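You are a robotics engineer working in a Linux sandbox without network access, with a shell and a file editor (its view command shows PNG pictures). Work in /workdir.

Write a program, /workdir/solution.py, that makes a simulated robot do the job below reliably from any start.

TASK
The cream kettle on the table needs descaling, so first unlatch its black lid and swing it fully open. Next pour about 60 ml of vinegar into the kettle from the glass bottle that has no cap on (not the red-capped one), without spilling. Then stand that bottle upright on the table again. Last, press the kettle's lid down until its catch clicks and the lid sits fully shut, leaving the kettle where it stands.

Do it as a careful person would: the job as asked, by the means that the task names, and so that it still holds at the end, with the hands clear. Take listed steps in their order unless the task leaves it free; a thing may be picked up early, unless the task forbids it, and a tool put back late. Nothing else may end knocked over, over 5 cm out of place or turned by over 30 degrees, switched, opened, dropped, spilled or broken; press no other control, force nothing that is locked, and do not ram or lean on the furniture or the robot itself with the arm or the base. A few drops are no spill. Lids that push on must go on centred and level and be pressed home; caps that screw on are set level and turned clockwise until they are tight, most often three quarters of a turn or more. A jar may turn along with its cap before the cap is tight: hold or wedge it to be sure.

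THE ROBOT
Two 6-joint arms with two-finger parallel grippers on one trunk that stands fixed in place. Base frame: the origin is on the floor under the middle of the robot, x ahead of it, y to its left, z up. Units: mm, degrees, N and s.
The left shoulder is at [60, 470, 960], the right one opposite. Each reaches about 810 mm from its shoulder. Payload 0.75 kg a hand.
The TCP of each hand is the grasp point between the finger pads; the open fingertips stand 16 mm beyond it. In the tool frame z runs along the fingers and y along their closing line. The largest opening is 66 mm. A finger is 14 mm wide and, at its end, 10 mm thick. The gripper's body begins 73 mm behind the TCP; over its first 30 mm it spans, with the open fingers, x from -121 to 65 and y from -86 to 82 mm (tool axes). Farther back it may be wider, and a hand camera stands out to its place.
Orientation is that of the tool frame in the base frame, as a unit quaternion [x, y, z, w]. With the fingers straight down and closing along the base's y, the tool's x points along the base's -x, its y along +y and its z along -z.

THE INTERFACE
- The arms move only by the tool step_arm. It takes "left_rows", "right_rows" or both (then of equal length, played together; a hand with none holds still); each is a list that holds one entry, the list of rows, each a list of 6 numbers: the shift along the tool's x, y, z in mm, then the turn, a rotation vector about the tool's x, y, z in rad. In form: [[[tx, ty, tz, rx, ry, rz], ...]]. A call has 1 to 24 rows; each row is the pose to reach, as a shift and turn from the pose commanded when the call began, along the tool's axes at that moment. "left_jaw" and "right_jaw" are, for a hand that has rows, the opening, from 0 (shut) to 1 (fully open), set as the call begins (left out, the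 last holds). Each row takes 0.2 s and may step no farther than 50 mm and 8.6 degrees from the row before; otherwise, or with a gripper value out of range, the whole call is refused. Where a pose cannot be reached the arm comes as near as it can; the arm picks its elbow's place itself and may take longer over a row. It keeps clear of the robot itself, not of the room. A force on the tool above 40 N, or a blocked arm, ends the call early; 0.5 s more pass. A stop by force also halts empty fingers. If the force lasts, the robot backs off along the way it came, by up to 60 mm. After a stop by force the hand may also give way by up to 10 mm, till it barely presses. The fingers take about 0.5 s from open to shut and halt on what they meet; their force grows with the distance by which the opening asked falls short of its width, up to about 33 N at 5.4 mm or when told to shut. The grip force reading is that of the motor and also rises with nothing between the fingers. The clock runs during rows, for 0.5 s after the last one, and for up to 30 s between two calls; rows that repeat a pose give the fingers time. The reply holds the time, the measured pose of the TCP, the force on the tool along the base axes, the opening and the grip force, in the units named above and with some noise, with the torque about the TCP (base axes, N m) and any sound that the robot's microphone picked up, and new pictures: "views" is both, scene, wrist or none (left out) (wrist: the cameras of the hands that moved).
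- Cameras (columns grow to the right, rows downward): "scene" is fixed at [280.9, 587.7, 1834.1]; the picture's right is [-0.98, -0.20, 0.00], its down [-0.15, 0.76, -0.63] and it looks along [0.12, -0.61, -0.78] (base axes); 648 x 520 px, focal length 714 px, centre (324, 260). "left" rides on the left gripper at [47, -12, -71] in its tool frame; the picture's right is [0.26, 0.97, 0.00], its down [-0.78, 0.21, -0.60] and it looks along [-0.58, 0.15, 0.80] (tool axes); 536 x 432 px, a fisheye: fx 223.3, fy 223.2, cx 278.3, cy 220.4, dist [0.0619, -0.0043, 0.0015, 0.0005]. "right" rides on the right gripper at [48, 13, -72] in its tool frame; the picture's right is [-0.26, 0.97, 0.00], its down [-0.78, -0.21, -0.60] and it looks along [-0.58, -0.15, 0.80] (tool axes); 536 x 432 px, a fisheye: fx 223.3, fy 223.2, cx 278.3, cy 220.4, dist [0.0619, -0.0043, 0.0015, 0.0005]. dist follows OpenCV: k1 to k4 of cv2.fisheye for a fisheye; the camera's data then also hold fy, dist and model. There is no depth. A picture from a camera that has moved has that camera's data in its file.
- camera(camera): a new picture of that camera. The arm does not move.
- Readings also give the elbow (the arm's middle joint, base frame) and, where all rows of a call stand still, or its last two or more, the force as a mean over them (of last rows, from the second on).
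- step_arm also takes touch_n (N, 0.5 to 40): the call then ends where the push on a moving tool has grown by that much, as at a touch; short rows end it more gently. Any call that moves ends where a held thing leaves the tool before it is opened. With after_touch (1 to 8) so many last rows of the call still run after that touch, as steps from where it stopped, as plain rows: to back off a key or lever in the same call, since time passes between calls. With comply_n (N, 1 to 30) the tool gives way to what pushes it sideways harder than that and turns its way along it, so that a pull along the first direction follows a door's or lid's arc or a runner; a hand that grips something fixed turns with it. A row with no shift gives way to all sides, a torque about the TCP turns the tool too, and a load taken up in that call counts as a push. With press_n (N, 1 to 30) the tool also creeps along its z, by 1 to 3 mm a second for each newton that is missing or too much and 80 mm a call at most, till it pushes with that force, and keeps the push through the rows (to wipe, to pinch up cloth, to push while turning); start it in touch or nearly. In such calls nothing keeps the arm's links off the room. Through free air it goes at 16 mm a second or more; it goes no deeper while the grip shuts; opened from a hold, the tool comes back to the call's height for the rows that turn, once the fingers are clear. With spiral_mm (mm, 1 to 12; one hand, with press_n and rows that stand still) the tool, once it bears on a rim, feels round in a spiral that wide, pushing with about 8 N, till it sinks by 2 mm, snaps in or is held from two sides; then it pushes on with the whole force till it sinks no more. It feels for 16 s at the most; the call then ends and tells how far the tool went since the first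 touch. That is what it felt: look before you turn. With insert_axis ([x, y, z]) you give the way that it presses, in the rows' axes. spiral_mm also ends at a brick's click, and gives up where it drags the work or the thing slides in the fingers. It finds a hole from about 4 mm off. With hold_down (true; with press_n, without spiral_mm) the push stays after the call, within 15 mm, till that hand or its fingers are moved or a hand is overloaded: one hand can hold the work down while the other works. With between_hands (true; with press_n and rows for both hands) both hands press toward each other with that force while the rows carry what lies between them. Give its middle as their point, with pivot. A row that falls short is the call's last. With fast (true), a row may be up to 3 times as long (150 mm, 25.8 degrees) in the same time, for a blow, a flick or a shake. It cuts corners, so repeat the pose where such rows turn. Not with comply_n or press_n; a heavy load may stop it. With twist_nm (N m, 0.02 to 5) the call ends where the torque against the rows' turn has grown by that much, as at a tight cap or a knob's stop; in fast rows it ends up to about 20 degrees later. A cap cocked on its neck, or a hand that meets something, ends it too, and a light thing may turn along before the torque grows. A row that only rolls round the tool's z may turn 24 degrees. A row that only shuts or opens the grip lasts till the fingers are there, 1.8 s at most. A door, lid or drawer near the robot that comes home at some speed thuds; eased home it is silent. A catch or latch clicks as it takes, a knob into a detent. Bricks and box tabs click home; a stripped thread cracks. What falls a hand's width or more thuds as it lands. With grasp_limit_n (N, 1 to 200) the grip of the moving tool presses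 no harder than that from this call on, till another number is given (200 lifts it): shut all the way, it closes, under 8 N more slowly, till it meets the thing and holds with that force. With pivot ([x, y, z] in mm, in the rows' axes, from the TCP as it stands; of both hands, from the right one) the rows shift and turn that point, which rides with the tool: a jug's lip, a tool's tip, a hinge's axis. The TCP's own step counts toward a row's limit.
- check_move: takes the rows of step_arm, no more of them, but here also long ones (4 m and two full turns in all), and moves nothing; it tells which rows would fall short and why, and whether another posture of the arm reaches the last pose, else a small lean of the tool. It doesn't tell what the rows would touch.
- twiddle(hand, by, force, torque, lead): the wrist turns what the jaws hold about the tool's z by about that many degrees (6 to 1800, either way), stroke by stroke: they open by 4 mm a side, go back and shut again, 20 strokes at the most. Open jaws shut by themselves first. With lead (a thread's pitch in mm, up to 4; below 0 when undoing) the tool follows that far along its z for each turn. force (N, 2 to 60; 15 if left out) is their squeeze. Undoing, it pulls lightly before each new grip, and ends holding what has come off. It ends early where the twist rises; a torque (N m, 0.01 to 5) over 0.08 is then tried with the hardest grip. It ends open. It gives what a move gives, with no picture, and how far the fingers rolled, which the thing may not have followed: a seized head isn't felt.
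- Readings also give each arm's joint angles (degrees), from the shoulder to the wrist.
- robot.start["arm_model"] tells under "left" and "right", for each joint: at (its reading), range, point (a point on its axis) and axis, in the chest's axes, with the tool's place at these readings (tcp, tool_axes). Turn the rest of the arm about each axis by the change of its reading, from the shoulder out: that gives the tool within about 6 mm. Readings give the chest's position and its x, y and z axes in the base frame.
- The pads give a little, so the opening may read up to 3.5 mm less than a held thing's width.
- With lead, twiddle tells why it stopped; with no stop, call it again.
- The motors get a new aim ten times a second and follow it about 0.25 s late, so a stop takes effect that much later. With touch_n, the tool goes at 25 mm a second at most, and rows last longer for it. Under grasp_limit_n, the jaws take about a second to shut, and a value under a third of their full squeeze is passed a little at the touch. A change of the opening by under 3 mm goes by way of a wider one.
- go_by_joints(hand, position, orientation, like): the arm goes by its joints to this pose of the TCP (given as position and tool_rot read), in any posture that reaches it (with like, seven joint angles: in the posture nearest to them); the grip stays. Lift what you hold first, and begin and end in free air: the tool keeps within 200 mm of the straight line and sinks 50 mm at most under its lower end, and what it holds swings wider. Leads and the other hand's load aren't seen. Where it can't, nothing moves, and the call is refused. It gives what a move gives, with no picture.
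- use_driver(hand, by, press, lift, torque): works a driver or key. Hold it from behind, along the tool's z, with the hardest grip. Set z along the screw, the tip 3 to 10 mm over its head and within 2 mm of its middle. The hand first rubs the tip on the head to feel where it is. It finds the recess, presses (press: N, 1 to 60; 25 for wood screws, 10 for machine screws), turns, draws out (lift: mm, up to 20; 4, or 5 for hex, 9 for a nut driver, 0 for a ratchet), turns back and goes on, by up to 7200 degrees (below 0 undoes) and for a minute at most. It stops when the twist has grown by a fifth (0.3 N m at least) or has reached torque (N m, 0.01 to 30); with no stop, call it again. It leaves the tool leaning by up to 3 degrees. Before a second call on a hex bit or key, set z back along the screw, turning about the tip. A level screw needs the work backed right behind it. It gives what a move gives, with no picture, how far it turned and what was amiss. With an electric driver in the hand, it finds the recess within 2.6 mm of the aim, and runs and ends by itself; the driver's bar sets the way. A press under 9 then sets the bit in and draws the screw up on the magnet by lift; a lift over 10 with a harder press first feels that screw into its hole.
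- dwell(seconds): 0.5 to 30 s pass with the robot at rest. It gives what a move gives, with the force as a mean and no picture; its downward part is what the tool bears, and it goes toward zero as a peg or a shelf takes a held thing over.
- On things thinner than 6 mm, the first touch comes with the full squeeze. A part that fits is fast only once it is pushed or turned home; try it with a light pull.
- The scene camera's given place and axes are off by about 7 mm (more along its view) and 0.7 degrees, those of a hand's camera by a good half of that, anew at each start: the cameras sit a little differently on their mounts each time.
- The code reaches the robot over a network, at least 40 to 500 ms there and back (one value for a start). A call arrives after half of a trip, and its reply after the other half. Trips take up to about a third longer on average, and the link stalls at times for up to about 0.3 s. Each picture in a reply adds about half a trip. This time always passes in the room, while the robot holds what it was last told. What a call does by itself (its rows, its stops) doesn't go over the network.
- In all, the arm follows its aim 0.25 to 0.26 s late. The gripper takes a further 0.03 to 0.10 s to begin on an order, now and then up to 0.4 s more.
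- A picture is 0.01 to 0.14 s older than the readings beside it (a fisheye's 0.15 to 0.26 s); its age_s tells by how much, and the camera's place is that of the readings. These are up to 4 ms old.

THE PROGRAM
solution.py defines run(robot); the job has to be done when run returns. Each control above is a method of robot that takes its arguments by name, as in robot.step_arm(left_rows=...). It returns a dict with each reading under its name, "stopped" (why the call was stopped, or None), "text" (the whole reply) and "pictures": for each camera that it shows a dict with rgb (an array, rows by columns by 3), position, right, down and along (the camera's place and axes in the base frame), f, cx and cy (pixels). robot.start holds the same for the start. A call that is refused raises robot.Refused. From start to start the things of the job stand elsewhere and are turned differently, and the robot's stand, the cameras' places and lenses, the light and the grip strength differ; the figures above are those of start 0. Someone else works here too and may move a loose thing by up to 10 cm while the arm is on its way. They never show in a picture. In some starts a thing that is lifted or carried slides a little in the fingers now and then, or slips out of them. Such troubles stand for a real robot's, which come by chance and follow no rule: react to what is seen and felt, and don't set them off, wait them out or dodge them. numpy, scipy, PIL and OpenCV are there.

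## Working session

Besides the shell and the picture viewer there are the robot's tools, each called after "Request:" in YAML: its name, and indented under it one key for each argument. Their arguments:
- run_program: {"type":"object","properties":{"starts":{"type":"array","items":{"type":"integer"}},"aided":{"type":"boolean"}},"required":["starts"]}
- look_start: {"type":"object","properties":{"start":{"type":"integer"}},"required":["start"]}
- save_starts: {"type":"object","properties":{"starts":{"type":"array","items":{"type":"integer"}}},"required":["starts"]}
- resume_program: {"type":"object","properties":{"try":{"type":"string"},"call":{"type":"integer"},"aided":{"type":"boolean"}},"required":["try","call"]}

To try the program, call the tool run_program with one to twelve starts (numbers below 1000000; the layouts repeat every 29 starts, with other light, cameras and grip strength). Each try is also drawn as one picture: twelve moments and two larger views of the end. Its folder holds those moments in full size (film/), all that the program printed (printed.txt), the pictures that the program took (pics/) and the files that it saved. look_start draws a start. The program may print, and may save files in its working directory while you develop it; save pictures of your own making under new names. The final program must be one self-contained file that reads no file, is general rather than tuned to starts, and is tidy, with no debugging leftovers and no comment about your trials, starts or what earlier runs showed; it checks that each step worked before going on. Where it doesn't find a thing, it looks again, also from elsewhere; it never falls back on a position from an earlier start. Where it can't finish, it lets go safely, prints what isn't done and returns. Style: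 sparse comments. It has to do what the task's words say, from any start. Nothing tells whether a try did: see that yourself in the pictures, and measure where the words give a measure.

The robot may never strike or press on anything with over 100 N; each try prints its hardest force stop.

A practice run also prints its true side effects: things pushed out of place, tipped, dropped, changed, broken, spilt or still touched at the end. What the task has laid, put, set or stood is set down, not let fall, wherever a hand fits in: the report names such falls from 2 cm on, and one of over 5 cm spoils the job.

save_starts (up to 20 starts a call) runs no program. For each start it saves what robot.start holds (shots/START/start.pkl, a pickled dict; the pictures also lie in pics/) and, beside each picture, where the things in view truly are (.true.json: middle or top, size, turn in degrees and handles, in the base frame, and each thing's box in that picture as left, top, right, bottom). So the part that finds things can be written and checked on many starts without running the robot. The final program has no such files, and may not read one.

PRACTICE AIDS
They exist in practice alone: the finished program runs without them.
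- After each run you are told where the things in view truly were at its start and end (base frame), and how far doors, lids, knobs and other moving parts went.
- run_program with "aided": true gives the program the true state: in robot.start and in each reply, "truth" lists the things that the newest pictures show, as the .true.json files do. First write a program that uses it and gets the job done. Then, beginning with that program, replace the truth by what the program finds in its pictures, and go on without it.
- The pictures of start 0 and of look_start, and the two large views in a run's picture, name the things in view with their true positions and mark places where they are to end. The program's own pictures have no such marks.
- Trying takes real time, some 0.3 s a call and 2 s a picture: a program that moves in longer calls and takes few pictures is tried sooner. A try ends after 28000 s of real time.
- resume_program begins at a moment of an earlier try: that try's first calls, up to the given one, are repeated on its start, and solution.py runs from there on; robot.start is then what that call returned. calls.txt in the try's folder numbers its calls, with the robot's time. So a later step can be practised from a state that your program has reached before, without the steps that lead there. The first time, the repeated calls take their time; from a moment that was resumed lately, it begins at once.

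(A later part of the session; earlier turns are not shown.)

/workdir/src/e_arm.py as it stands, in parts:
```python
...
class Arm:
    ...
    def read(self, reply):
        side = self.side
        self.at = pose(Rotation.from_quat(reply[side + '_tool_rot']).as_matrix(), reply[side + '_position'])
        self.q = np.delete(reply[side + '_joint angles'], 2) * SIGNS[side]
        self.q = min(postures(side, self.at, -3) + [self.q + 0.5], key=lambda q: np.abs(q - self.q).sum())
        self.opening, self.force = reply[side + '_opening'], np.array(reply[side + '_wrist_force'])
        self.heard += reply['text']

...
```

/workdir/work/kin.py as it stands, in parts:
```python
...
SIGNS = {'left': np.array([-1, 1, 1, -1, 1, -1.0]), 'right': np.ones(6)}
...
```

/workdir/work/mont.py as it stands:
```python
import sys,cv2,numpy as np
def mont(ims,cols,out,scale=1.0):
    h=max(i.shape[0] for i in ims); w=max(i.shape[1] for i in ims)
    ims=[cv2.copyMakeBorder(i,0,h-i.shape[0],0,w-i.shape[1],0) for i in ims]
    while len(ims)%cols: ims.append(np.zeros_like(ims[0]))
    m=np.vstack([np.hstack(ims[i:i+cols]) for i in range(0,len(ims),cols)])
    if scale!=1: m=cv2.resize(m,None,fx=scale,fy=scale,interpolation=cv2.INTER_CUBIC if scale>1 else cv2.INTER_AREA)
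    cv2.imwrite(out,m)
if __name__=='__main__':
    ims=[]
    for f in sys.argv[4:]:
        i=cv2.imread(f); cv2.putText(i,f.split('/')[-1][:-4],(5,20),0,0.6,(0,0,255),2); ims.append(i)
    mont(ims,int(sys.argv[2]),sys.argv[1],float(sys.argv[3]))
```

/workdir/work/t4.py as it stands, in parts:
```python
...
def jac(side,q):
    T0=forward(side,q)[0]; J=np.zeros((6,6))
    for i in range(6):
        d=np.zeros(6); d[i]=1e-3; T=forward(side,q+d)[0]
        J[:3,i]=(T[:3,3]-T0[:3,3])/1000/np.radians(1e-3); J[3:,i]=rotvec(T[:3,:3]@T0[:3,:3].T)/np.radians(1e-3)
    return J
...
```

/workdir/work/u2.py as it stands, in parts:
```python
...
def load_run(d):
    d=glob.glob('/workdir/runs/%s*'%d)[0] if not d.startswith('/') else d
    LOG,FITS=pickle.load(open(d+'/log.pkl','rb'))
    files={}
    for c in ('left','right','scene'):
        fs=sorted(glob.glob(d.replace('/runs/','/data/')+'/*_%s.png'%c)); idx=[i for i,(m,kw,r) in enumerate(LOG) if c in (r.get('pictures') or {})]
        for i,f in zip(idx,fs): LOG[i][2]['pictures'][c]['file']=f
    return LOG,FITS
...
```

```bash
cd /workdir; cat src/g_plan.py
```

```text
# ---- Planning ----

REACH, SWING = 598.0, 85.0
KNOB_OPENING, GRIP_HEIGHT = 48.0, 85.0
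JOINT_STEP = np.array([3.5, 3.5, 4.5, 7, 7, 7])


def leaned(side, T, reach=REACH):
    """The pose, turned about the fingertips as far as it takes to bring the wrist within reach."""
    tip, length = apply(T, [0, 0, 9]), HAND + 9
    way = SHOULDER[side] - tip
    allowed = (way @ way + length ** 2 - reach ** 2) / (2 * np.linalg.norm(way) * length)
    over = math.degrees(math.acos(np.clip(-T[:3, 2] @ norm(way), -1, 1)) - math.acos(np.clip(allowed, -1, 1)))
    return T if over <= 0 else pose(p=tip) @ pose(turn(np.cross(way, T[:3, 2]), over)) @ pose(p=-tip) @ T


def tracks(side, path):
    """The ways in which an arm can follow a path, each with a cost for coming near its limits."""
    for q in postures(side, path[0], 2):
        qs = follow(side, path, q, 2, 45)
        if qs is not None:
            spare, bend = min((qs - LOW).min(), (HIGH - qs).min()), np.abs(qs[:, 4]).min()
            yield qs, max(0, 12 - spare) * 1.5 + max(0, 20 - bend) + np.abs(np.diff(qs, axis=0)).max() / 10


def cheapest(options, judge, enough=12):
    """Options come with a least cost; judge yields (further cost, plan) pairs. Returns (cost, plan) or None."""
    best, found = None, 0
    for cost, option in sorted(options, key=lambda o: o[0]):
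        if best and (cost >= best[0] or found >= enough):
            break
        for more, plan in judge(option):
            found += 1
            if not best or cost + more < best[0]:
                best = cost + more, plan
    return best


def timed(corners, pace=1.0):
    """Rows of joint angles through the corners, easing in and out."""
    corners = np.array(corners)
    s = np.r_[0, np.cumsum(np.abs(np.diff(corners, axis=0) / JOINT_STEP).max(1) / pace + 1e-6)]
    steps = np.r_[0.3, 0.65, np.ones(max(0, math.ceil(s[-1] - 1.9))), 0.65, 0.3]
    return np.column_stack([np.interp(np.cumsum(steps) / steps.sum() * s[-1], s, c) for c in corners.T])


def route(world, side, q0, q1, others, wanted=45.0):
    """Corners of a free way between two postures. A held bottle stays about upright."""
    ends = [(forward(side, q)[0], world.arm_room(side, q, others) - 3) for q in (q0, q1)]

    def free(corners, wanted):
        qs = timed(corners)
        for i in np.argsort(np.abs(np.arange(len(qs)) - len(qs) / 2) % 4, kind='stable'):
            T = forward(side, qs[i])[0]
            if world.holder == side and (T @ world.load)[2, 2] < 0.8:
                return False
            if world.arm_room(side, qs[i], others) < min([wanted] + [room + 0.2 * gap(T, E)[0] for E, room in ends]):
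                return False
        return True

    def raised(q, mm):
        near = postures(side, leaned(side, shift(0, 0, mm) @ forward(side, q)[0], 580))
        return [min(near, key=lambda other: np.abs(other - q).sum())] if near else []

    rng = np.random.default_rng(0)
    ways = [[q0, q1]] + [[q0] + raised(q0, a) + raised(q1, b) + [q1] for a in (0, 50, 100, 170) for b in (0, 50, 100, 170)]
    for _ in range(250):
        scatter = rng.uniform(0.3, 1.3) * np.array([18, 18, 22, 35, 30, 35])
        vias = [q0 + u * (q1 - q0) + rng.normal(size=6) * scatter - [0, 8, 0, 0, 0, 0]
                for u in np.sort(rng.uniform(size=rng.integers(1, 3)))]
        ways.append([q0] + [np.clip(q, LOW + [8, 8, 25, 8, 8, 8], HIGH - 8) for q in vias] + [q1])
    ways.sort(key=lambda corners: len(timed(corners)))
    for share in (1.0, 0.6):
        for corners in ways:
            if free(corners, wanted * share):
                return corners
    raise Trouble('no free way for the %s arm' % side)


def knob_grasp(azimuth, dip, roll):
    return pose(tool_axes(azimuth, dip, roll), KNOB) @ shift(-3, 0, -9)


def at_knob(side, K, grasp, lid, back=0.0, reach=REACH):
    return leaned(side, leaned(side, K @ lid_frame(lid) @ grasp, reach) @ shift(0, 0, -back), reach)


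def plan_lid(world, start, choices=None):
    """Which arm takes the knob, and how: (cost, (side, (azimuth, dip, roll), posture 80 mm short of it))."""
    K, end = world.kettle.place, SWING if start < 40 else 0.0
    stages = [(start, 80), (start, 35)] + [(a, 0) for a in np.linspace(start, end, 8)] + [(end, 35), (end, 70)]
    fingers = finger_balls(26)
    options = []
    for side, how in choices or [(side, (azimuth, dip, roll)) for side in SHOULDER for azimuth in range(0, 360, 10)
                                 for dip in (15, 20, 25, 30, 40, 50, 60, 70, 80, 90) for roll in (0, 180)]:
        G = knob_grasp(*how)
        lean = max(gap(K @ lid_frame(a) @ G, at_knob(side, K, G, a, 0, REACH - 12))[1] for a in (0, SWING / 2, SWING))
        if lean < 28:
            options.append((lean + max(0, 40 - how[1]) * 0.2 + 6 * (how[1] < 50 and how[2] == 0), (side, how)))

    def judge(option):
        side, G = option[0], knob_grasp(*option[1])
        path = [at_knob(side, K, G, lid, back, REACH - 12) for lid, back in stages]
        for qs, cost in tracks(side, path):
            room = over_lid = 200
            for (lid, _), T, q in zip(stages, path, qs):
                room = min(room, world.arm_room(side, q, lid=lid, fingers=False),
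                           world.room(carried(T, OPEN_FINGERS), lid, 'lid'))
                over_lid = min(over_lid, to_plate(apply(inv(K @ lid_frame(lid)) @ T, fingers[:, :3])).min())
                if room < 7 or over_lid < -3:
                    break
            else:
                yield cost + max(0, 20 - room) + 2 * max(0, 3 - over_lid), (*option, qs[0])

    return cheapest(options, judge, 60)


def at_bottle(B, azimuth, back=0.0):
    return B @ pose(tool_axes(azimuth - bearing(B[:3, 0]), 10), [0, 0, GRIP_HEIGHT]) @ shift(-3, 0, 4 - back)


def plan_pick(world, side):
    """(cost, (azimuth, posture 100 mm short of the bottle))."""
    B = world.bottle.place
    ahead = bearing(B[:3, 3] - SHOULDER[side])

    def judge(azimuth):
        path = [shift(0, 0, up) @ at_bottle(B, azimuth, back) for up, back in ((0, 100), (0, 65), (0, 30), (0, 0), (40, 0), (80, 0))]
        if all(leaned(side, T, REACH - 15) is T for T in path):
            for qs, cost in tracks(side, path):
                arms = [np.vstack([links, carried(T, PALM), carried(T, OPEN_FINGERS)]) for T, links in (limbs(side, q) for q in qs)]
                room = min(world.room(S, ignore='bottle') for S in arms)
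                if room > 8:
                    yield cost + max(0, 30 - room) + abs(qs[3, 3]) / 20, (azimuth, qs[0])

    return cheapest([(abs(off) / 10, ahead + off) for off in range(-80, 81, 10)], judge, 40)


def pouring(K, load, how, tilt):
    """The tool's pose for a tilt of the bottle. It lies on that side of the kettle, at that height, spun so far."""
    side, spin, height = how
    own = load @ pose(turn(UP, bearing(inv(load)[:3, 2]) - spin))
    away = max(0.0, 1 - tilt / 70)
    middle = heading(side) * (20 + 183 - GRIP_HEIGHT + 35 * away) + UP * (height + 20 * away)
    return K @ pose(turn(UP, side) @ turn(Y, -tilt), middle) @ shift(0, 0, -GRIP_HEIGHT) @ inv(own)


def plan_pour(world, side, load):
    """(cost, (how, posture with the bottle still upright)); low pours from a level hand cost least."""
    K, tilts = world.kettle.place, (0, 15, 30, 45, 60, 75, 92)
    hand = np.vstack([PALM, OPEN_FINGERS, carried(load, GLASS_BALLS), balls([[0, 0, -130], [0, 0, -165], [0, 0, -200]], 42)])
    options = [(0.3 * (height - 240) + 0.3 * abs(abs(spin) - 90), (at, spin, height)) for at in range(0, 360, 10)
               for spin in (-120, -105, -90, -75, 75, 90, 105, 120) for height in range(240, 361, 10)]

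    def judge(how):
        last = pouring(K, load, how, tilts[-1])
        if leaned(side, last, REACH - 15) is not last or world.room(carried(last, hand)) < 16:
            return
        path = [pouring(K, load, how, tilt) for tilt in tilts]
        if all(leaned(side, T, REACH - 15) is T for T in path):
            for qs, cost in tracks(side, path):
                room = min(min(world.arm_room(side, q) for q in qs), min(world.room(carried(T, hand)) for T in path))
                if room >= 16:
                    yield cost + 0.8 * max(0, 24 - room), (how, qs[0])

    return cheapest(options, judge, 40)


def plan_view(world, side, sights, frame, others, distance, elevation, azimuths, like=np.zeros(6)):
    """A posture from which a hand has a free line to the sights, and has them and the frame in its picture.
    The azimuths, from the sights to the camera, come with their costs."""
    frame, lens = np.vstack([sights, frame]), world.lenses[side]
    target = (frame.min(0) + frame.max(0)) / 2
    between_fingers = turn(X, -7 * np.sign(lens.mount[1, 3]))

    def judge(option):
        azimuth, rise, aside, roll = option
        R = tool_axes(azimuth + 180, rise, roll)
        eye = target - distance * R[:, 2]
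        T = pose(R @ between_fingers @ turn(Y, aside), eye) @ shift(*-lens.mount[:3, 3])
        cut = 1 - lens.shows(lens.pixels(apply(inv(T @ lens.mount), frame))).mean()
        for q in postures(side, T, 6) if cut < 0.3 and leaned(side, T) is T else []:
            room = world.arm_room(side, q, others)
            if room > 35:
                rays = np.linspace(sights, eye, 16)[2:-2].transpose(1, 0, 2)
                hidden = np.mean([min(world.room(balls(ray)), between(balls(ray), others) - 10) < 0 for ray in rays])
                strain = np.abs(q - like)[3::2].sum() / 60 + 0.5 * max(0, 15 - abs(q[4]))
                yield 40 * (hidden + cut) + 0.3 * max(0, 55 - room) + strain, q

    return cheapest([(cost + 0.3 * abs(off) + abs(aside - 9) / 8, (azimuth, elevation + off, aside, roll))
                     for cost, azimuth in azimuths for off in (-14, -7, 0, 7, 14) for aside in (1, 9, 17)
                     for roll in (0, 90, 180, -90)], judge, 60)


def bottle_frame(B):
    """Points round a bottle, with room for its being elsewhere than read."""
    return apply(B, np.vstack([circle(50, -20, 6)[0], circle(55, 105, 6)[0], circle(40, 200, 6)[0]]))


def plan_overlook(world, side, azimuth, q, others):
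    """A posture from which the hand that is to take the bottle looks down on it."""
    B = world.bottle.place
    return plan_view(world, side, apply(B, [[0, 0, 185]]), bottle_frame(B), others, 250, 46,
                     [(abs(off) / 15, azimuth + 180 + off) for off in range(-60, 61, 15)], q)


def plan_gauge(world, side, watcher, avoid=()):
    """(cost, (posture that holds the bottle up, posture from which the other hand looks at the vinegar))."""
    sign = 1 if side == 'right' else -1

    def judge(option):
        place, azimuth = option
        B = pose(turn(UP, azimuth - bearing(inv(world.load)[:3, 2])), place)
        T = B @ inv(world.load)
        for q in postures(side, T, 6) if leaned(side, T) is T else []:
            if world.arm_room(side, q) > 35 and abs(q[4]) > 12 and abs(q[3]) < 100:
                view = plan_view(world, watcher, apply(B, circle(12, 62, 4)[0]), bottle_frame(B), whole_arm(side, q), 220, 33,
                                 [(abs(off - 15) / 6, azimuth + sign * off) for off in (0, 15, 30, 45, 60)])
                if view and all(np.abs(view[1] - old).max() > 15 for old in avoid):
                    yield view[0], (q, view[1])

    return cheapest([(abs(x - 400) / 40 + abs(y - 150) / 30 + abs(z - 160) / 40, (np.array([x, -sign * y, TABLE + z]), sign * azimuth))
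                     for x in (260, 330, 400, 470) for y in (90, 150, 210, 270) for z in (110, 160, 210, 260)
                     for azimuth in (35, 55, 75)], judge, 6)
```

```bash
cd /workdir; cat src/h_job.py; cat work/dev.py work/x_fixed.py
```

```text
# ---- The job ----

WANTED_ML, ML_PER_MM, ML_PER_DEGREE, FIRST_TILT = 60.0, 2.29, 13.0, 84.5
NEAR = [4, 4, 4, 1.5, 1.5, 1.5, 0, 0, 0]


class Job:
    def __init__(self, robot):
        self.robot, self.arms = robot, {side: Arm(robot, side) for side in SHOULDER}
        self.world = World({side: arm.lens for side, arm in self.arms.items()})
        self.kettle, self.bottle = self.world.kettle, self.world.bottle
        self.busy, self.known, self.pressed = None, False, False
        self.full, self.poured, self.pours = None, 0.0, []
        self.pour_plan = self.gauge_plan = self.aimed = None
        self.way_back = []

    def other(self, arm):
        return self.arms['left' if arm.side == 'right' else 'right']

    def others(self, arm):
        return whole_arm(self.other(arm).side, self.other(arm).q)

    def go(self, arm, q, **options):
        if options or np.abs(q - arm.q).max() > 2:
            arm.run(timed(route(self.world, arm.side, arm.q, q, self.others(arm))), **options)

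    def park(self):
        for arm in self.arms.values():
            if arm.side != self.world.holder:
                self.go(arm, arm.home)

    # Looking

    def scene(self):
        return View(self.robot.camera(camera='scene')['pictures']['scene'])

    def views(self):
        """Pictures of the table, from more and more places."""
        yield self.scene()
        for x, y, z, azimuth, dip in ((300, 330, 1240, 35, 65), (330, 130, 1220, 50, 55), (200, 200, 1220, 10, 55)):
            for arm in self.arms.values():
                sign = 1 if arm.side == 'left' else -1
                if arm.side != self.world.holder:
                    self.go(arm, postures(arm.side, pose(tool_axes(-sign * azimuth, dip), [x, sign * y, z]))[0])
                    yield arm.look()
                    yield self.scene()
                    self.go(arm, arm.home)

    def locate(self):
        missing = [self.kettle] + [self.bottle] * (not self.world.holder)
        for view in self.views():
            for thing in missing[:]:
                if thing is self.kettle:
                    fit = find_kettle(view, thing.setting)
                    if merit(fit) < Kettle.sure:
                        fit = find_kettle(view, OPEN - thing.setting)
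                else:
                    fit = find_bottle(view, thing.setting)
                fit and show(fit, 'locate')
                if merit(fit) > thing.shape.sure:
                    thing.place, thing.setting = fit.place, fit.setting if thing is self.kettle else thing.setting
                    missing.remove(thing)
            if not missing:
                self.known = True
                return self.park()
        raise Trouble('cannot find the ' + missing[0].shape.__name__.lower())

    def sight(self, arm, thing):
        """The first look from a new posture. The thing may have been moved since it was last seen."""
        view, is_kettle = arm.look(), thing is self.kettle
        fit = Fit(view, thing.shape, thing.place, thing.setting, HAND_ERROR + [14, 14, 3 * is_kettle, 0]).search()
        show(fit, 'sight')
        if fit.merit < thing.shape.sure:
            find = find_kettle if is_kettle else find_bottle
            fit = max(fit, find(view, thing.setting, thing.place[:2, 3] + [[-135], [135]]), key=merit)
            show(fit, 'wide')
        if is_kettle:
            fit = max(fit, Fit(view, Kettle, fit.place, OPEN - thing.setting, fit.spread, fit.x * (np.arange(10) < 6)).refine(), key=merit)
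        if fit.merit < thing.shape.likely:
            raise Trouble('the %s is not where it was' % thing.shape.__name__.lower())
        thing.place, thing.seen = fit.place, view.body @ fit.held
        if abs(fit.setting - thing.setting) > 40:
            thing.setting = OPEN - thing.setting
            raise Trouble('the lid is not as it was left')
        return fit

    def track(self, arm, thing, play=0.0):
        view = arm.look()
        fit = Fit(view, thing.shape, thing.seen, thing.setting, NEAR + [play]).search()
        show(fit, 'track')
        if fit.merit < thing.shape.least:
            raise Trouble('lost sight of the ' + thing.shape.__name__.lower())
        thing.seen, thing.setting = view.body @ fit.held, fit.setting
        return fit

    def close_in(self, arm, thing, target, stops):
        """Approach along the fingers, looking at each stop; target gives the pose so far short of the thing."""
        self.busy = arm
        for back in stops:
            arm.move(target(back), 10 if back < 30 else 20, within=1.5 if back < 30 else 3)
            self.track(arm, thing)
        if gap(arm.at, target(0))[0] > 2:
            arm.move(target(0), 8, within=2)

    def back_off(self, arm, opening=66.0, mm=70.0):
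        arm.grip(opening, 4)
        for step in (35, mm - 35):
            arm.move(leaned(arm.side, arm.at @ shift(0, 0, -step)), 12)

    # The lid

    def take_knob(self):
        """Returns the arm, and its pose as a function of the lid's angle."""
        plan = None
        for _ in range(4):
            cost, (side, how, q) = plan = need(plan_lid(self.world, self.kettle.setting), 'the knob')
            trace('lid plan', cost, side, how)
            arm = self.arms[side]
            self.go(self.other(arm), self.other(arm).home)
            self.go(arm, q, opening=KNOB_OPENING)
            before = self.kettle.place
            self.sight(arm, self.kettle)
            plan = plan_lid(self.world, self.kettle.setting, [(side, how)])
            if plan and plan[0] < cost + 8 and gap(before, self.kettle.place)[0] < 45:
                break
        else:
            raise Trouble('no steady way to the knob')

        def on_knob(lid, back=0.0):
            return at_knob(side, self.kettle.seen, knob_grasp(*how), lid, back)

        self.close_in(arm, self.kettle, lambda back: on_knob(self.kettle.setting, back), (45, 22, 0))
        arm.grip(0)
        if not 17 < arm.opening < 28:
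            raise Trouble('missed the knob')
        self.track(arm, self.kettle)
        return arm, on_knob

    def swing(self, arm, on_knob, start, end):
        angles = np.linspace(start, end, math.ceil(abs(end - start) / 6.1) + 1)
        for i, (a, b) in enumerate(zip(angles, angles[1:])):
            arm.glide([on_knob(lid) for lid in np.linspace(a, b, 4)[1:]])
            self.kettle.setting = float(np.clip(self.kettle.setting + b - a, 0, OPEN))
            if arm.opening < 12:
                raise Trouble('the knob slipped')
            if i % 2 and i < len(angles) - 2:
                self.track(arm, self.kettle, 3)
        self.kettle.setting = min(end, OPEN)

    def let_go_of_knob(self, arm):
        """Returns the lid's angle as seen afterwards."""
        self.back_off(arm, KNOB_OPENING)
        self.busy, view = None, arm.look()
        fit = max((Fit(view, Kettle, self.kettle.seen, lid, NEAR + [4]).search() for lid in (0.0, OPEN)), key=merit)
        show(fit, 'after')
        self.kettle.setting = OPEN if fit.setting > 40 else 0.0
        if fit.merit < Kettle.least:
            raise Trouble('cannot see the lid')
        return fit.setting

    def open_lid(self):
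        arm, on_knob = self.take_knob()
        self.swing(arm, on_knob, 0.0, SWING)
        arm.heard = ''
        if self.let_go_of_knob(arm) < OPEN - 8 or 'click' in arm.heard:
            raise Trouble('the lid did not stay open')
        self.park()

    def shut_lid(self):
        arm, on_knob = self.take_knob()
        arm.heard, was_open = '', self.kettle.setting > 40
        self.swing(arm, on_knob, self.kettle.setting, 0.0)
        rest, least = arm.aim, 3
        for depth in range(1, 11):
            clicked = 'click' in arm.heard
            if clicked and depth > least or not was_open and depth > 6:
                break
            least = least if clicked else max(least, depth + 1)
            arm.send([shift(0, 0, -3 * depth) @ rest] * 2)
            trace('press', depth, arm.at[:3, 3].round(1), arm.force)
        arm.send([rest] * 2)
        if self.let_go_of_knob(arm) > 3 or was_open and 'click' not in arm.heard:
            raise Trouble('the catch did not take')
        self.pressed = True

    # The bottle

    def take_bottle(self):
        world = self.world
        for _ in range(4):
            sides = sorted(SHOULDER, key=lambda side: np.linalg.norm(SHOULDER[side] - self.bottle.place[:3, 3]) - 150 * (side == 'right'))
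            side = next((side for side in sides if plan_pick(world, side)), sides[0])
            arm, before = self.arms[side], self.bottle.place
            azimuth, q = need(plan_pick(world, side), 'the bottle')[1]
            self.go(arm, need(plan_overlook(world, side, azimuth, q, self.others(arm)), 'a view of the bottle')[1], opening=66)
            if capped(self.sight(arm, self.bottle)):
                raise Trouble('that bottle has a cap on')
            if gap(before, self.bottle.place)[0] < 45:
                break
        azimuth, q = need(plan_pick(world, side), 'the bottle')[1]
        self.go(arm, q)
        self.track(arm, self.bottle)
        self.close_in(arm, self.bottle, lambda back: at_bottle(self.bottle.seen, azimuth, back), (60, 30, 0))
        arm.grip(0)
        if not 52 < arm.opening < 62:
            raise Trouble('missed the bottle')
        world.load, world.holder = self.track(arm, self.bottle).held, side
        self.stood, self.light, self.busy = arm.at @ world.load, (arm.trim.copy(), arm.q.copy()), None
        self.pour_plan = self.gauge_plan = self.aimed = None
        arm.trim += [0, -0.6, 0, 0, -0.3, 0]
        arm.move(shift(0, 0, 70) @ arm.at, 8)

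    def check_load(self, arm):
        """See whether the bottle has slid in the fingers."""
        if not 52 < arm.opening < 62:
            raise Trouble('the bottle is not in the fingers')
        view = arm.look()
        was = view.body @ self.world.load
        fit = Fit(view, Bottle, was, self.bottle.setting, [5, 1, 4, 1, 4, 1, 0, 0, 0, 0]).search()
        show(fit, 'load')
        mm, deg = gap(*(T @ shift(0, 0, GRIP_HEIGHT) for T in (fit.held, self.world.load)))
        trace('slid', mm, deg)
        if fit.merit > Bottle.least and (mm > 3 or deg > 2.5):
            self.world.load = fit.held

    def gauge(self, arm):
        """The height of the vinegar in the bottle, as the other hand sees it."""
        watcher = self.other(arm)
        self.gauge_plan = self.gauge_plan or need(plan_gauge(self.world, arm.side, watcher.side), 'a view of the vinegar')[1]
        self.go(arm, self.gauge_plan[0])
        self.go(watcher, self.gauge_plan[1])
        self.check_load(arm)
        view = watcher.look()
        B = arm.at @ self.world.load
        trace('GAUGE', B.tolist())
        fit = max((Fit(view.about(B @ shift(0, 0, 90), view.body @ view.mount), Bottle, B, level, [12, 12, 12, 3, 3, 0, 0, 0, 0, 4]).search()
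                   for level in (self.bottle.setting, self.bottle.setting - 8)), key=merit)
        show(fit, 'gauge')
        extra_views(self, arm, watcher, B)
        return fit.setting

    def take_aim(self, arm, watcher):
        """The other hand sees the bottle and the kettle together, which tells where the kettle is for this arm."""
        view = watcher.look()
        kettle = Fit(view, Kettle, self.kettle.seen, OPEN, NEAR + [0]).search()
        show(kettle, 'aim')
        B = self.kettle.place @ inv(self.aimed) @ arm.at @ self.world.load
        view = view.about(B @ shift(0, 0, 120), self.kettle.place @ inv(kettle.in_camera(kettle.x)))
        fit = Fit(view, Bottle, B, -1, [9, 9, 9, 2.5, 2.5, 0, 0, 0, 0, 0]).search()
        show(fit, 'aim')
        if min(kettle.merit - Kettle.least, fit.merit - Bottle.least) < 0:
            raise Trouble('cannot see the bottle over the kettle')
        self.aimed = arm.at @ self.world.load @ inv(view.body @ fit.held) @ self.kettle.place
        trace('AIM tilt', math.degrees(math.acos(min(1, (inv(self.aimed) @ arm.at @ self.world.load)[2, 2]))), 'true', true_tilt())

    def plan_pouring(self, arm, watcher):
        world, K = self.world, self.kettle.place
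        cost, (how, q) = need(plan_pour(world, arm.side, world.load), 'the kettle with the bottle')
        path = [pouring(K, world.load, how, tilt) for tilt in (0, 40, 77, 90)]
        others = np.vstack([whole_arm(arm.side, p) for p in follow(arm.side, path, q, jump=90)])
        sights = np.vstack([apply(path[2] @ world.load, np.outer([20, 110, 140, 165, 183], UP)), apply(K, [[0, 0, 215]])])
        frame = np.vstack([bottle_frame(path[0] @ world.load)[6::2], bottle_frame(path[2] @ world.load)[6:],
                           apply(K, circle(60, 190, 6)[0]), apply(K @ lid_frame(OPEN), [KNOB, [-40, 0, 197]])])
        view = plan_view(world, watcher.side, sights, frame, others, 310, 28,
                         [(0, azimuth) for azimuth in range(0, 360, 15)])
        trace('pour plan', cost, how, view and view[0])
        self.pour_plan = how, q, need(view, 'a view of the kettle')[1], K

    def pour(self):
        arm = self.arms[self.world.holder]
        watcher = self.other(arm)
        if self.full is None:
            self.full = self.bottle.setting = self.gauge(arm)
        for _ in range(3):
            if not self.pour_plan:
                self.plan_pouring(arm, watcher)
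            how, q, watching, planned = self.pour_plan
            self.go(watcher, watching)
            before = self.kettle.place, self.kettle.seen
            self.sight(watcher, self.kettle)
            if self.aimed is not None and gap(before[1], self.kettle.seen)[0] < 7:
                self.kettle.place = before[0]
                break
            self.aimed = None
            if gap(planned, self.kettle.place)[0] < 15:
                break
            self.pour_plan = None
        fresh = self.aimed is None
        if fresh:
            self.aimed = self.kettle.place

        def tip(start, end, step):
            arm.glide([pouring(self.aimed, self.world.load, how, tilt)
                       for tilt in np.linspace(start, end, math.ceil(abs(end - start) / step) + 1)[1:]])
            self.way_back.append(arm.q)

        self.go(arm, q)
        if fresh:
            self.take_aim(arm, watcher)
        arm.move(pouring(self.aimed, self.world.load, how, 0), 10)
        self.way_back = [arm.q]
        tip(0, 30, 5)
        tip(30, 55, 5)
        if fresh:
            self.take_aim(arm, watcher)
        tip(55, 72, 3)
        tip(72, 77, 2)
        if fresh:
            self.take_aim(arm, watcher)
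            tip(76, 77, 2)
        tilt = next_tilt(self.pours)
        tip(77, tilt, 0.5)
        watcher.look(); trace('POURING', tilt, 'true', true_tilt(), 'read tilt', math.degrees(math.acos((inv(self.aimed) @ arm.at @ self.world.load)[2, 2])))
        self.robot.dwell(seconds=5)
        watcher.look()
        tip(tilt, 74, 2)
        tip(74, 0, 5)
        self.way_back = []
        self.bottle.setting = self.gauge(arm)
        self.poured = (self.full - self.bottle.setting) * ML_PER_MM
        self.pours.append((tilt, self.poured))
        trace('POURS', self.pours)

    def stand_bottle(self):
        world = self.world
        arm = self.arms[world.holder]
        self.park()
        trim, q = self.light
        above = postures(arm.side, shift(0, 0, 60) @ self.stood @ inv(world.load))
        self.go(arm, min(need(above, 'the place of the bottle'), key=lambda other: np.abs(other - q).sum()))
        self.check_load(arm)
        down = self.stood @ inv(world.load)
        arm.move(shift(0, 0, 14) @ down, 10, within=2)
        arm.move(down, 3)
        for share in (0.5, 1.0):
            arm.trim += share * (trim - arm.trim)
            arm.glide([shift(0, 0, -1.5) @ down], learn=0)
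        for depth in (4, 7, 10):
            if arm.at[2, 3] > down[2, 3] + 1:
                arm.glide([shift(0, 0, -depth) @ down], learn=0)
        trace('set down', (arm.at - down)[:3, 3].round(1))
        self.bottle.seen, self.busy = arm.at @ world.load, arm
        arm.grip(66, grasp_limit_n=200)
        world.holder = None
        self.back_off(arm, mm=90)
        self.busy = None
        self.track(arm, self.bottle)
        self.park()

    # The whole

    def enough(self):
        return self.poured > WANTED_ML - 4 or len(self.pours) >= 6

    def next_step(self):
        if not self.known:
            return self.locate
        if not self.enough() and self.kettle.setting > 40:
            return self.pour if self.world.holder else self.take_bottle
        if self.world.holder:
            return self.stand_bottle
        return self.shut_lid if self.enough() else self.open_lid

    def recover(self):
        if self.way_back:
            arm, way, self.way_back = self.arms[self.world.holder], self.way_back[::-1], []
            arm.run(timed([arm.q] + way, 0.6))
            self.pour_plan = self.aimed = None
        if self.world.holder and self.arms[self.world.holder].opening < 45:
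            self.busy, self.world.holder = self.arms[self.world.holder], None
        if self.busy:
            self.back_off(self.busy)
        self.park()
        self.known = False


def merit(fit):
    return fit.merit if fit else -1.0


def need(plan, what):
    if not plan:
        raise Trouble('cannot reach ' + what)
    return plan


def next_tilt(pours):
    if not pours:
        return FIRST_TILT
    tilt, ml = pours[-1]
    return tilt + (2.5 if ml < 5 else min(WANTED_ML - ml, max(18, 0.65 * (WANTED_ML - ml))) / ML_PER_DEGREE)


def run(robot):
    job, troubles = Job(robot), 0
    while not job.pressed and troubles < 3:
        try:
            step = job.next_step()
            trace('STEP', step.__name__)
            step()
        except Trouble as trouble:
            print('Trouble:', trouble)
            troubles += 1
            job.recover()
    job.park()


import pickle, time
np.set_printoptions(suppress=True, linewidth=220)
LOG, SHOTS, CLOCK, FITS = [], [], [0], []
def trace(*a):
    print('#%d %ds' % (len(LOG), CLOCK[0]), *a, flush=True)
def truth(name):
    for _, _, r in LOG[::-1]:
        for t in r.get('truth') or []:
            if t['name'] == name:
                return t
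    return {}
COL=[(0,0,255),(0,200,0),(255,0,255),(255,128,0)]
def show(fit, text=''):
    v=fit.view; E=moved(fit.in_camera(fit.x),fit.outline()); uv,n=v.project(E); ok=v.shows(uv)
    im=(255*(v.rgb[:,:,::-1]/255.)**.75).astype(np.uint8); lo=np.array([0,0]); uv,n,E=uv[ok],n[ok],E[ok]
    if len(uv):
        lo=np.maximum(uv.min(0)-15,0).astype(int); hi=np.minimum(uv.max(0)+15,im.shape[1::-1]).astype(int); im=im[lo[1]:hi[1],lo[0]:hi[0]]
    sc=400/max(im.shape[:2]); im=cv2.resize(im,None,fx=sc,fy=sc,interpolation=cv2.INTER_CUBIC)
    for p,m,k in zip((uv-lo+.5)*sc-.5,n,E[:,KIND]):
        t=np.array([-m[1],m[0]])*2.2
        cv2.line(im,tuple(((p-t)*16).astype(int)),tuple(((p+t)*16).astype(int)),COL[int(k)],1,cv2.LINE_AA,4)
    im=cv2.copyMakeBorder(im,0,max(0,400-im.shape[0]),0,max(0,400-im.shape[1]),0)[:400,:400].copy()
    cv2.putText(im,'%d %s %.2f %.1f'%(len(LOG),text,fit.merit,fit.setting),(4,18),0,0.6,(0,0,255),2,cv2.LINE_AA)
    SHOTS.append(im); FITS.append(dict(call=len(LOG)-1, tag=text, shape=fit.shape.__name__, body=v.body, mount=v.mount, start=fit.start, setting0=fit.setting0, spread=fit.spread, x=fit.x, merit=fit.merit, usable=np.packbits(v.usable), fisheye=v.dist is not None))
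    trace('FIT', text, fit.shape.__name__, 'merit %.2f share %.2f support %.0f' % (fit.merit, fit.share, fit.support), 'x', fit.x.round(1), 'setting %.1f' % fit.setting, 'lid', truth('kettle lid').get('now'), truth('kettle').get('centre'), truth('kettle').get('yaw'), truth('kettle').get('tilt'), truth('vinegar bottle').get('centre'), truth('vinegar bottle').get('tilt'))
class Spy:
    def __init__(self, robot):
        self.robot, self.start, self.Refused = robot, robot.start, robot.Refused
        LOG.append(('start', {}, robot.start))
    def __getattr__(self, name):
        def call(**kw):
            r = getattr(self.robot, name)(**kw)
            LOG.append((name, kw, r)); CLOCK[0] = r.get('clock', CLOCK[0])
            if 'heard' in r['text']: trace('HEARD', [l for l in r['text'].split('\n') if 'heard' in l])
            return r
        return call
def true_tilt():
    t = truth('vinegar bottle')
    if not t: return None
    h = t['foot_top_z'][1] - t['foot_top_z'][0]
    a = np.arange(t['tilt'] - 0.5, t['tilt'] + 0.51, 0.05); r = np.radians(a)
    return t['tilt'], h, round(float(a[np.abs(183 * np.abs(np.cos(r)) + 82 * np.sin(r) - h).argmin()]), 2), t['centre']
def extra_views(job, arm, watcher, B):
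    az = bearing(arm.at[:3, 2])
    for el, off in ((20, 40),):
        v = plan_view(job.world, watcher.side, apply(B, circle(12, 62, 4)[0]), bottle_frame(B), job.others(watcher), 220, el, [(0, az + off), (3, az + off + 15)], watcher.q)
        if v:
            job.go(watcher, v[1]); view = watcher.look()
            fit = max((Fit(view.about(B @ shift(0, 0, 90), view.body @ view.mount), Bottle, B, level, [12, 12, 12, 3, 3, 0, 0, 0, 0, 4]).search()
                   for level in (job.bottle.setting, job.bottle.setting - 8, job.bottle.setting - 16)), key=merit)
            show(fit, 'extra')
_run = run
def run(robot):
    try:
        _run(Spy(robot))
    finally:
        slim = lambda r: dict(r, pictures={c: dict(p, rgb=None) for c, p in (r.get('pictures') or {}).items()})
        pickle.dump(([(m, kw, slim(r)) for m, kw, r in LOG], FITS), open('log.pkl', 'wb'))
        for k in range(0, len(SHOTS), 20):
            ims = SHOTS[k:k + 20]; ims += [ims[0] * 0] * (-len(ims) % 5)
            cv2.imwrite('fits%d.jpg' % (k // 20), np.vstack([np.hstack(ims[i:i + 5]) for i in range(0, len(ims), 5)]))
def next_tilt(pours): return (83.5, 85.0, 86.3)[len(pours)]
Job.enough = lambda self: len(self.pours) >= 3
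```

View /workdir/start0/pics/000_scene.png

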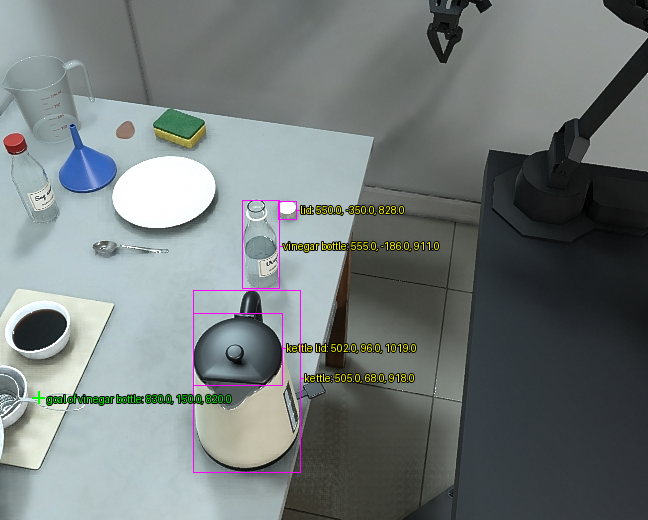

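```bash
cd /workdir; cat work/u2.py work/t4.py work/t_plan2.py; nproc; free -g; ls runs/012_start1 runs/012_start1/pics | head -30; cat shots/0/pics/*scene*.true.json 2>/dev/null | head -80 || ls shots/0
```

```text
import json,pickle,sys,glob,time,os
sys.path.insert(0,'/workdir/work')
from mont import mont
for _f in sorted(glob.glob('/workdir/src/[a-y]_*.py')): exec(compile(open(_f).read(),_f,'exec'))
np.set_printoptions(suppress=True, linewidth=200)
def start(i):
    s=pickle.load(open(f'/workdir/shots/{i}/start.pkl','rb')); t={}
    for c in ['left','right','scene']:
        for th in json.load(open(f'/workdir/shots/{i}/pics/000_{c}.true.json'))['things']: t[th['name']]=th
    return s,t
def tool(r,c): return pose(Rotation.from_quat(r[c+'_tool_rot']).as_matrix(),r[c+'_position'])
def gam(im,g=0.55): return (255*(np.clip(im,0,255)/255.)**g).astype(np.uint8)
def kpose(t):
    pv=np.array(t['kettle lid']['pivot'],float); k=np.array(t['kettle']['centre'],float)
    h=heading(t['kettle']['yaw']); p=((pv-58*h)+(k-28*h))/2
    return pose(turn(UP,t['kettle']['yaw']),[p[0],p[1],820])
def bpose(t): c=t['vinegar bottle']['centre']; return shift(c[0],c[1],820)
COL=[(0,0,255),(0,200,0),(255,0,255),(255,128,0)]
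def overlay(fit,size=480,g=0.75,text='',crop=True,pad=12):
    v=fit.view; E=moved(fit.in_camera(fit.x),fit.outline()); uv,n=v.project(E); ok=v.shows(uv)
    im=gam(v.rgb[:,:,::-1],g); lo=np.array([0,0]); uv,n,E=uv[ok],n[ok],E[ok]
    if crop and len(uv):
        lo=np.maximum(uv.min(0)-pad,0).astype(int); hi=np.minimum(uv.max(0)+pad,im.shape[1::-1]).astype(int); im=im[lo[1]:hi[1],lo[0]:hi[0]]
    sc=size/max(im.shape[:2]); im=cv2.resize(im,None,fx=sc,fy=sc,interpolation=cv2.INTER_CUBIC)
    for p,m,k in zip((uv-lo+.5)*sc-.5,n,E[:,KIND]):
        t=np.array([-m[1],m[0]])*2.2
        cv2.line(im,tuple(((p-t)*16).astype(int)),tuple(((p+t)*16).astype(int)),COL[int(k)],1,cv2.LINE_AA,4)
    cv2.putText(im,text,(4,16),0,0.5,(0,0,255),1,cv2.LINE_AA)
    return im
def trace(*a): print('   ',*a)
def show(*a): pass
from PIL import Image
def load_run(d):
    d=glob.glob('/workdir/runs/%s*'%d)[0] if not d.startswith('/') else d
    LOG,FITS=pickle.load(open(d+'/log.pkl','rb'))
    files={}
    for c in ('left','right','scene'):
        fs=sorted(glob.glob(d.replace('/runs/','/data/')+'/*_%s.png'%c)); idx=[i for i,(m,kw,r) in enumerate(LOG) if c in (r.get('pictures') or {})]
        for i,f in zip(idx,fs): LOG[i][2]['pictures'][c]['file']=f
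    return LOG,FITS
def pic_of(LOG,i,c=None):
    ps=LOG[i][2]['pictures']; p=ps[c] if c else list(ps.values())[0]
    return dict(p,rgb=np.array(Image.open(p['file']).convert('RGB')))
def fit_of(LOG,F):
    i=F['call']
    while not LOG[i][2].get('pictures'): i-=1
    v=View(pic_of(LOG,i),F['body'],F['mount']); v.usable=np.unpackbits(F['usable'])[:v.usable.size].reshape(v.usable.shape)
    f=Fit(v,globals()[F['shape']],F['start'],F['setting0'],F['spread'],F['x']); f.merit=F['merit']; return f
def truth_at(LOG,i,name):
    for _,_,r in LOG[i::-1]:
        for t in r.get('truth') or []:
            if t['name']==name: return t
from u2 import *
def jac(side,q):
    T0=forward(side,q)[0]; J=np.zeros((6,6))
    for i in range(6):
        d=np.zeros(6); d[i]=1e-3; T=forward(side,q+d)[0]
        J[:3,i]=(T[:3,3]-T0[:3,3])/1000/np.radians(1e-3); J[3:,i]=rotvec(T[:3,:3]@T0[:3,:3].T)/np.radians(1e-3)
    return J
if __name__=='__main__':
  for run in ['011_start0','011_start9','012_start1/','012_start2','012_start3','012_start10']:
    LOG,FITS=load_run(run)
    for side in ('left','right'):
        taus=[];Fs=[];qs=[]
        for m,kw,r in LOG:
            if m=='step_arm' and side+'_rows' in kw:
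                q=np.delete(r[side+'_joint angles'],2)*SIGNS[side]; w=np.r_[r[side+'_wrist_force'],r[side+'_ft_torque']]
                taus.append(jac(side,q).T@w); Fs.append(np.linalg.norm(w[:3])); qs.append(q)
        if not taus: continue
        taus=np.array(taus); k=np.argsort(Fs)[-1:]
        print(run,side,len(taus),'p90',np.percentile(np.abs(taus),90,axis=0).round(2),'max',np.abs(taus).max(0).round(2))
        for i in k: print('     F',round(Fs[i]),qs[i].round(),taus[i].round(2))
    for i,(m,kw,r) in enumerate(LOG):
        if r.get('stopped') or 'out of reach' in r['text']:
            side='right' if 'right_rows' in kw else 'left'
            print('  STOP',i,np.delete(LOG[i-1][2].get(side+'_joint angles',np.zeros(7)),2),np.delete(r[side+'_joint angles'],2),r[side+'_wrist_force'],[l for l in r['text'].split('\n') if ':' not in l[:22] or 'reach' in l][:3])
from u2 import *
home=np.array([0,-19.2,90.9,0,108.9,0.])
class R:
    def __init__(s,st): s.start=st
for i in (range(29) if len(sys.argv)<2 else map(int,sys.argv[1:])):
    s,t=start(i); J=Job(R(s)); W=J.world; W.kettle.place=kpose(t); W.bottle.place=bpose(t); t0=time.time()
    W.kettle.setting=82; c=plan_pick(W,'right'); az,q=c[1]
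    o=plan_overlook(W,'right',az,q,whole_arm('left',home)); 
    r0=[len(timed(route(W,'right',a,b,whole_arm('left',home)))) for a,b in ((home,o[1]),(o[1],q))]
    print(i,'pick',round(c[0]),q.round(),'over',round(o[0]),o[1].round(),r0)
    load=inv(at_bottle(np.eye(4),az)); W.holder,W.load='right',load
    g=plan_gauge(W,'right','left'); t1=time.time()
    try: J.plan_pouring(J.arms['right'],J.arms['left'])
    except Trouble as e: print(i,e); continue
    t2=time.time()
    how,q,w,_=J.pour_plan; gr,gl=g[1]
    out=[]
    for side,a,b,o in (('left',home,gl,gr),('left',gl,w,gr),('right',gr,q,w),('left',w,home,gr)):
        try: out.append(len(timed(route(W,side,a,b,whole_arm('left' if side=='right' else 'right',o)))))
        except Trouble: out.append(None)
    print('   ',round(g[0]),(forward('right',gr)[0]@load)[:3,3].round(),gl.round(),w.round(),out,'t',round(t1-t0),round(t2-t1),round(time.time()-t2),flush=True)
2
               total        used        free      shared  buff/cache   available
Mem:               3           0           3           0           0           3
Swap:              0           0           0
runs/012_start1:
calls.txt
film
film.png
fits0.jpg
fits1.jpg
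log.pkl
pics
printed.txt
solution.py

runs/012_start1/pics:
000_left.json
000_left.png
000_right.json
000_right.png
000_scene.json
000_scene.png
001_scene.json
001_scene.png
005_left.json
005_left.png
008_left.json
008_left.png
011_left.json
011_left.png
015_left.json
015_left.png
020_left.json
020_left.png
{"time_s": 0.0, "things": [{"name": "kettle lid", "centre": [502.0, 96.0, 1019.0], "handles": [[499.0, 112.0, 1042.0]], "moves": "turns", "axis": [0.99, 0.13, 0.0], "pivot": [509.0, 38.0, 1019.0], "now": -0.0, "shut_open": [0.0, 82.0], "box": [193, 313, 282, 385]}, {"name": "vinegar bottle", "centre": [555.0, -186.0, 911.0], "size": [58.0, 58.0, 183.0], "yaw": -105.0, "tilt": 0, "foot_top_z": [820.0, 1003.0], "box": [242, 200, 279, 288]}, {"name": "kettle", "centre": [505.0, 68.0, 918.0], "size": [219.0, 156.0, 196.0], "yaw": -82.0, "tilt": 0, "foot_top_z": [820.0, 1016.0], "handles": [[517.0, -25.0, 933.0]], "box": [193, 290, 300, 472]}, {"name": "work table", "top": [830.0, 150.0, 820.0], "size": [1480.0, 780.0], "yaw": -90.0}, {"name": "lid", "centre": [550.0, -350.0, 828.0], "size": [35.0, 35.0, 16.0], "yaw": -90.0, "tilt": 0, "foot_top_z": [820.0, 836.0], "box": [278, 201, 296, 219]}]}
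```

```bash
cd /workdir/work; python3 - <<'E'
import re
s=open('u2.py').read()
s=s.replace("d=glob.glob('/workdir/runs/%s*'%d)[0] if not d.startswith('/') else d","d='/workdir/runs/'+d if not d.startswith('/') else d")
open('u2.py','w').write(s)
s=open('t4.py').read().replace("'012_start1/'","'012_start1'")
open('t4.py','w').write(s)
E
python3 t4.py
```

```text
011_start0 left 24 p90 [1.55 4.08 6.91 0.41 5.98 0.12] max [2.19 4.33 7.52 0.68 6.64 0.16]
     F 35 [-54.  36.  35. -16.  66.  22.] [-0.93  4.33  7.5   0.29  6.43  0.01]
011_start0 right 119 p90 [4.75 5.14 4.54 1.1  4.45 0.16] max [7.34 7.92 6.74 1.79 5.76 0.25]
     F 39 [  64.   52.   36.  -60.   47. -114.] [-7.34 -1.41  3.14 -0.07  5.76  0.16]
011_start9 left 99 p90 [2.66 2.87 6.   1.03 4.52 0.12] max [3.69 4.91 6.81 1.37 5.47 0.19]
     F 30 [-51.  27.  49.  -2. 101. -82.] [-0.18 -1.69 -6.28 -0.08 -5.18 -0.05]
011_start9 right 100 p90 [4.93 4.47 3.76 1.71 4.41 0.09] max [6.01 7.88 5.98 2.12 5.47 0.14]
     F 29 [ 44.  38.  58.  75.  93. -18.] [-5.26  5.1  -1.44  0.13 -5.47  0.  ]
012_start1 left 42 p90 [3.24 2.52 4.31 2.6  2.74 0.2 ] max [3.98 3.33 5.04 2.94 3.81 0.33]
     F 24 [-48.   2.  55.   0. 123. -49.] [ 1.53  1.51  4.71  0.71  2.56 -0.02]
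012_start1 right 42 p90 [3.42 7.03 4.21 0.46 3.02 0.18] max [3.99 8.49 6.36 1.57 3.32 0.19]
     F 37 [74. 33. 52. -0. 23. 57.] [ 0.46  3.84 -3.08 -0.08 -2.67 -0.11]
  STOP 86 [ 82.9  35.1  48.2 -62.2  30.6  63.5] [ 79.9  34.   51.8 -64.4  24.4  61.4] [-2.9, -17.3, -7.2] ["right joints allow a turn about the tool's z of: [110.0, -230.0]", 'stopped in row 4 (right hand): the force on the tool passed its limit at 40 N (the readings are from after the stop); the commanded pose is now the measured one']
  STOP 104 [ 83.   35.7  46.7 -60.4  31.8  61.1] [ 79.7  34.1  50.7 -59.9  24.9  60.8] [-1.9, -19.1, -7.9] ["right joints allow a turn about the tool's z of: [110.0, -230.0]", 'stopped in row 4 (right hand): the force on the tool passed its limit at 40 N (the readings are from after the stop); the commanded pose is now the measured one']
  STOP 121 [ 83.1  35.4  47.3 -61.9  31.5  62.8] [ 81.4  35.   50.5 -62.8  27.3  63.7] [-2.1, -22.6, -8.2] ["right joints allow a turn about the tool's z of: [110.0, -240.0]", 'stopped in row 4 (right hand): the force on the tool passed its limit at 40 N (the readings are from after the stop); the commanded pose is now the measured one']
012_start2 left 65 p90 [2.59 3.07 6.06 1.   4.78 0.18] max [4.06 6.5  7.   2.32 5.82 0.22]
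     F 33 [-57.  27.  42. -13.  66.  12.] [ 2.19 -1.84 -6.39  0.11 -5.82 -0.01]
012_start2 right 54 p90 [4.76 4.7  5.39 2.05 4.32 0.13] max [5.24 7.09 5.85 2.27 5.05 0.18]
     F 28 [ 75.  31.  69. -73.  73.  17.] [ 5.08  4.52 -2.29 -0.55 -5.05 -0.03]
012_start3 left 66 p90 [3.59 3.21 6.99 1.13 5.   0.21] max [5.72 5.56 7.74 1.29 6.29 0.34]
     F 34 [-39.  37.  40. -56.  71. -30.] [-5.72  1.78  5.21  0.54  6.29 -0.04]
012_start3 right 76 p90 [5.77 4.84 5.33 1.94 5.44 0.13] max [6.98 6.86 6.41 2.12 6.13 0.16]
     F 34 [ 50.  42.  55.  75.  75. -15.] [-6.51  4.26 -2.32  0.55 -6.13  0.04]
  STOP 83 [  55.1   20.5   90.4   94.5   48.5 -107.3] [ 32.3  -3.6  93.3  10.8   0.9 -22.2] [12.1, 7.7, 0.2] ["right hand out of reach, approached as far as the arm can: row 15 (row 15: the arm can't take that pose from this posture; short by 23.0 mm and 4.0 degrees)", "right joints allow a turn about the tool's z of: [360.0, -330.0]"]
012_start10 left 10 p90 [3.57 3.2  4.41 1.24 4.08 0.05] max [3.93 3.24 4.69 1.37 4.43 0.07]
     F 21 [ -9.  18.  72. -86.  91. -81.] [ 3.93  3.24 -1.62 -1.07 -4.43 -0.  ]
012_start10 right 43 p90 [3.86 4.   5.23 1.1  4.35 0.13] max [5.31 6.21 6.17 1.5  5.22 0.25]
     F 33 [  84.   41.   42.  110.  -57. -104.] [-4.33  2.05  4.98  1.11 -5.22 -0.05]
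  STOP 68 [0. 0. 0. 0. 0. 0.] [ 84.3  38.1  53.  107.5 -53.8 -96.5] [-1.4, -26.3, -9.8] ["right joints allow a turn about the tool's z of: [270.0, -70.0]", 'stopped in row 3 (right hand): the force on the tool passed its limit at 40 N (the readings are from after the stop); the commanded pose is now the measured one']
  STOP 74 [  83.8   41.3   42.3  110.2  -56.6 -104.5] [ 83.8  38.5  50.1 108.4 -54.3 -98.6] [-2.6, -25.6, -10.6] ["right joints allow a turn about the tool's z of: [270.0, -70.0]", 'stopped in row 3 (right hand): the force on the tool passed its limit at 40 N (the readings are from after the stop); the commanded pose is now the measured one']
  STOP 80 [  83.8   41.5   43.1  109.7  -56.6 -104. ] [ 83.8  38.8  51.  107.4 -54.5 -97.6] [-1.3, -22.3, -6.8] ["right joints allow a turn about the tool's z of: [270.0, -70.0]", 'stopped in row 3 (right hand): the force on the tool passed its limit at 40 N (the readings are from after the stop); the commanded pose is now the measured one']
```

```bash
cd /workdir/work; cat > t5.py <<'E'
from t4 import *
import matplotlib; matplotlib.use('Agg'); import matplotlib.pyplot as plt
fig,ax=plt.subplots(6,6,figsize=(20,14))
for r_,run in enumerate(['011_start0','011_start9','012_start1','012_start2','012_start3','012_start10']):
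    LOG,FITS=load_run(run)
    for side,col in (('left','b'),('right','r')):
        last=None;rows=[]
        for m,kw,r in LOG:
            if side+'_joint angles' not in r: continue
            q=np.delete(r[side+'_joint angles'],2)*SIGNS[side]
            if m=='step_arm' and side+'_rows' in kw and last is not None:
                w=np.r_[r[side+'_wrist_force'],r[side+'_ft_torque']]
                rows.append((q-last,jac(side,q).T@w))
            last=q
        d=np.array([a for a,b in rows]);t=np.array([b for a,b in rows])
        for j in range(6): ax[r_,j].plot(np.arcsinh(d[:,j]*3),t[:,j],col+'.'); ax[r_,j].grid(True)
plt.tight_layout(); plt.savefig('/tmp/a.png',dpi=70)
E
python3 t5.py
```

```text
Traceback (most recent call last):
  File "/workdir/work/t5.py", line 2, in <module>
    import matplotlib; matplotlib.use('Agg'); import matplotlib.pyplot as plt
    ^^^^^^^^^^^^^^^^^
ModuleNotFoundError: No module named 'matplotlib'
```

View /tmp/a.png

```text
The path /tmp/a.png does not exist. Please provide a valid path.
```

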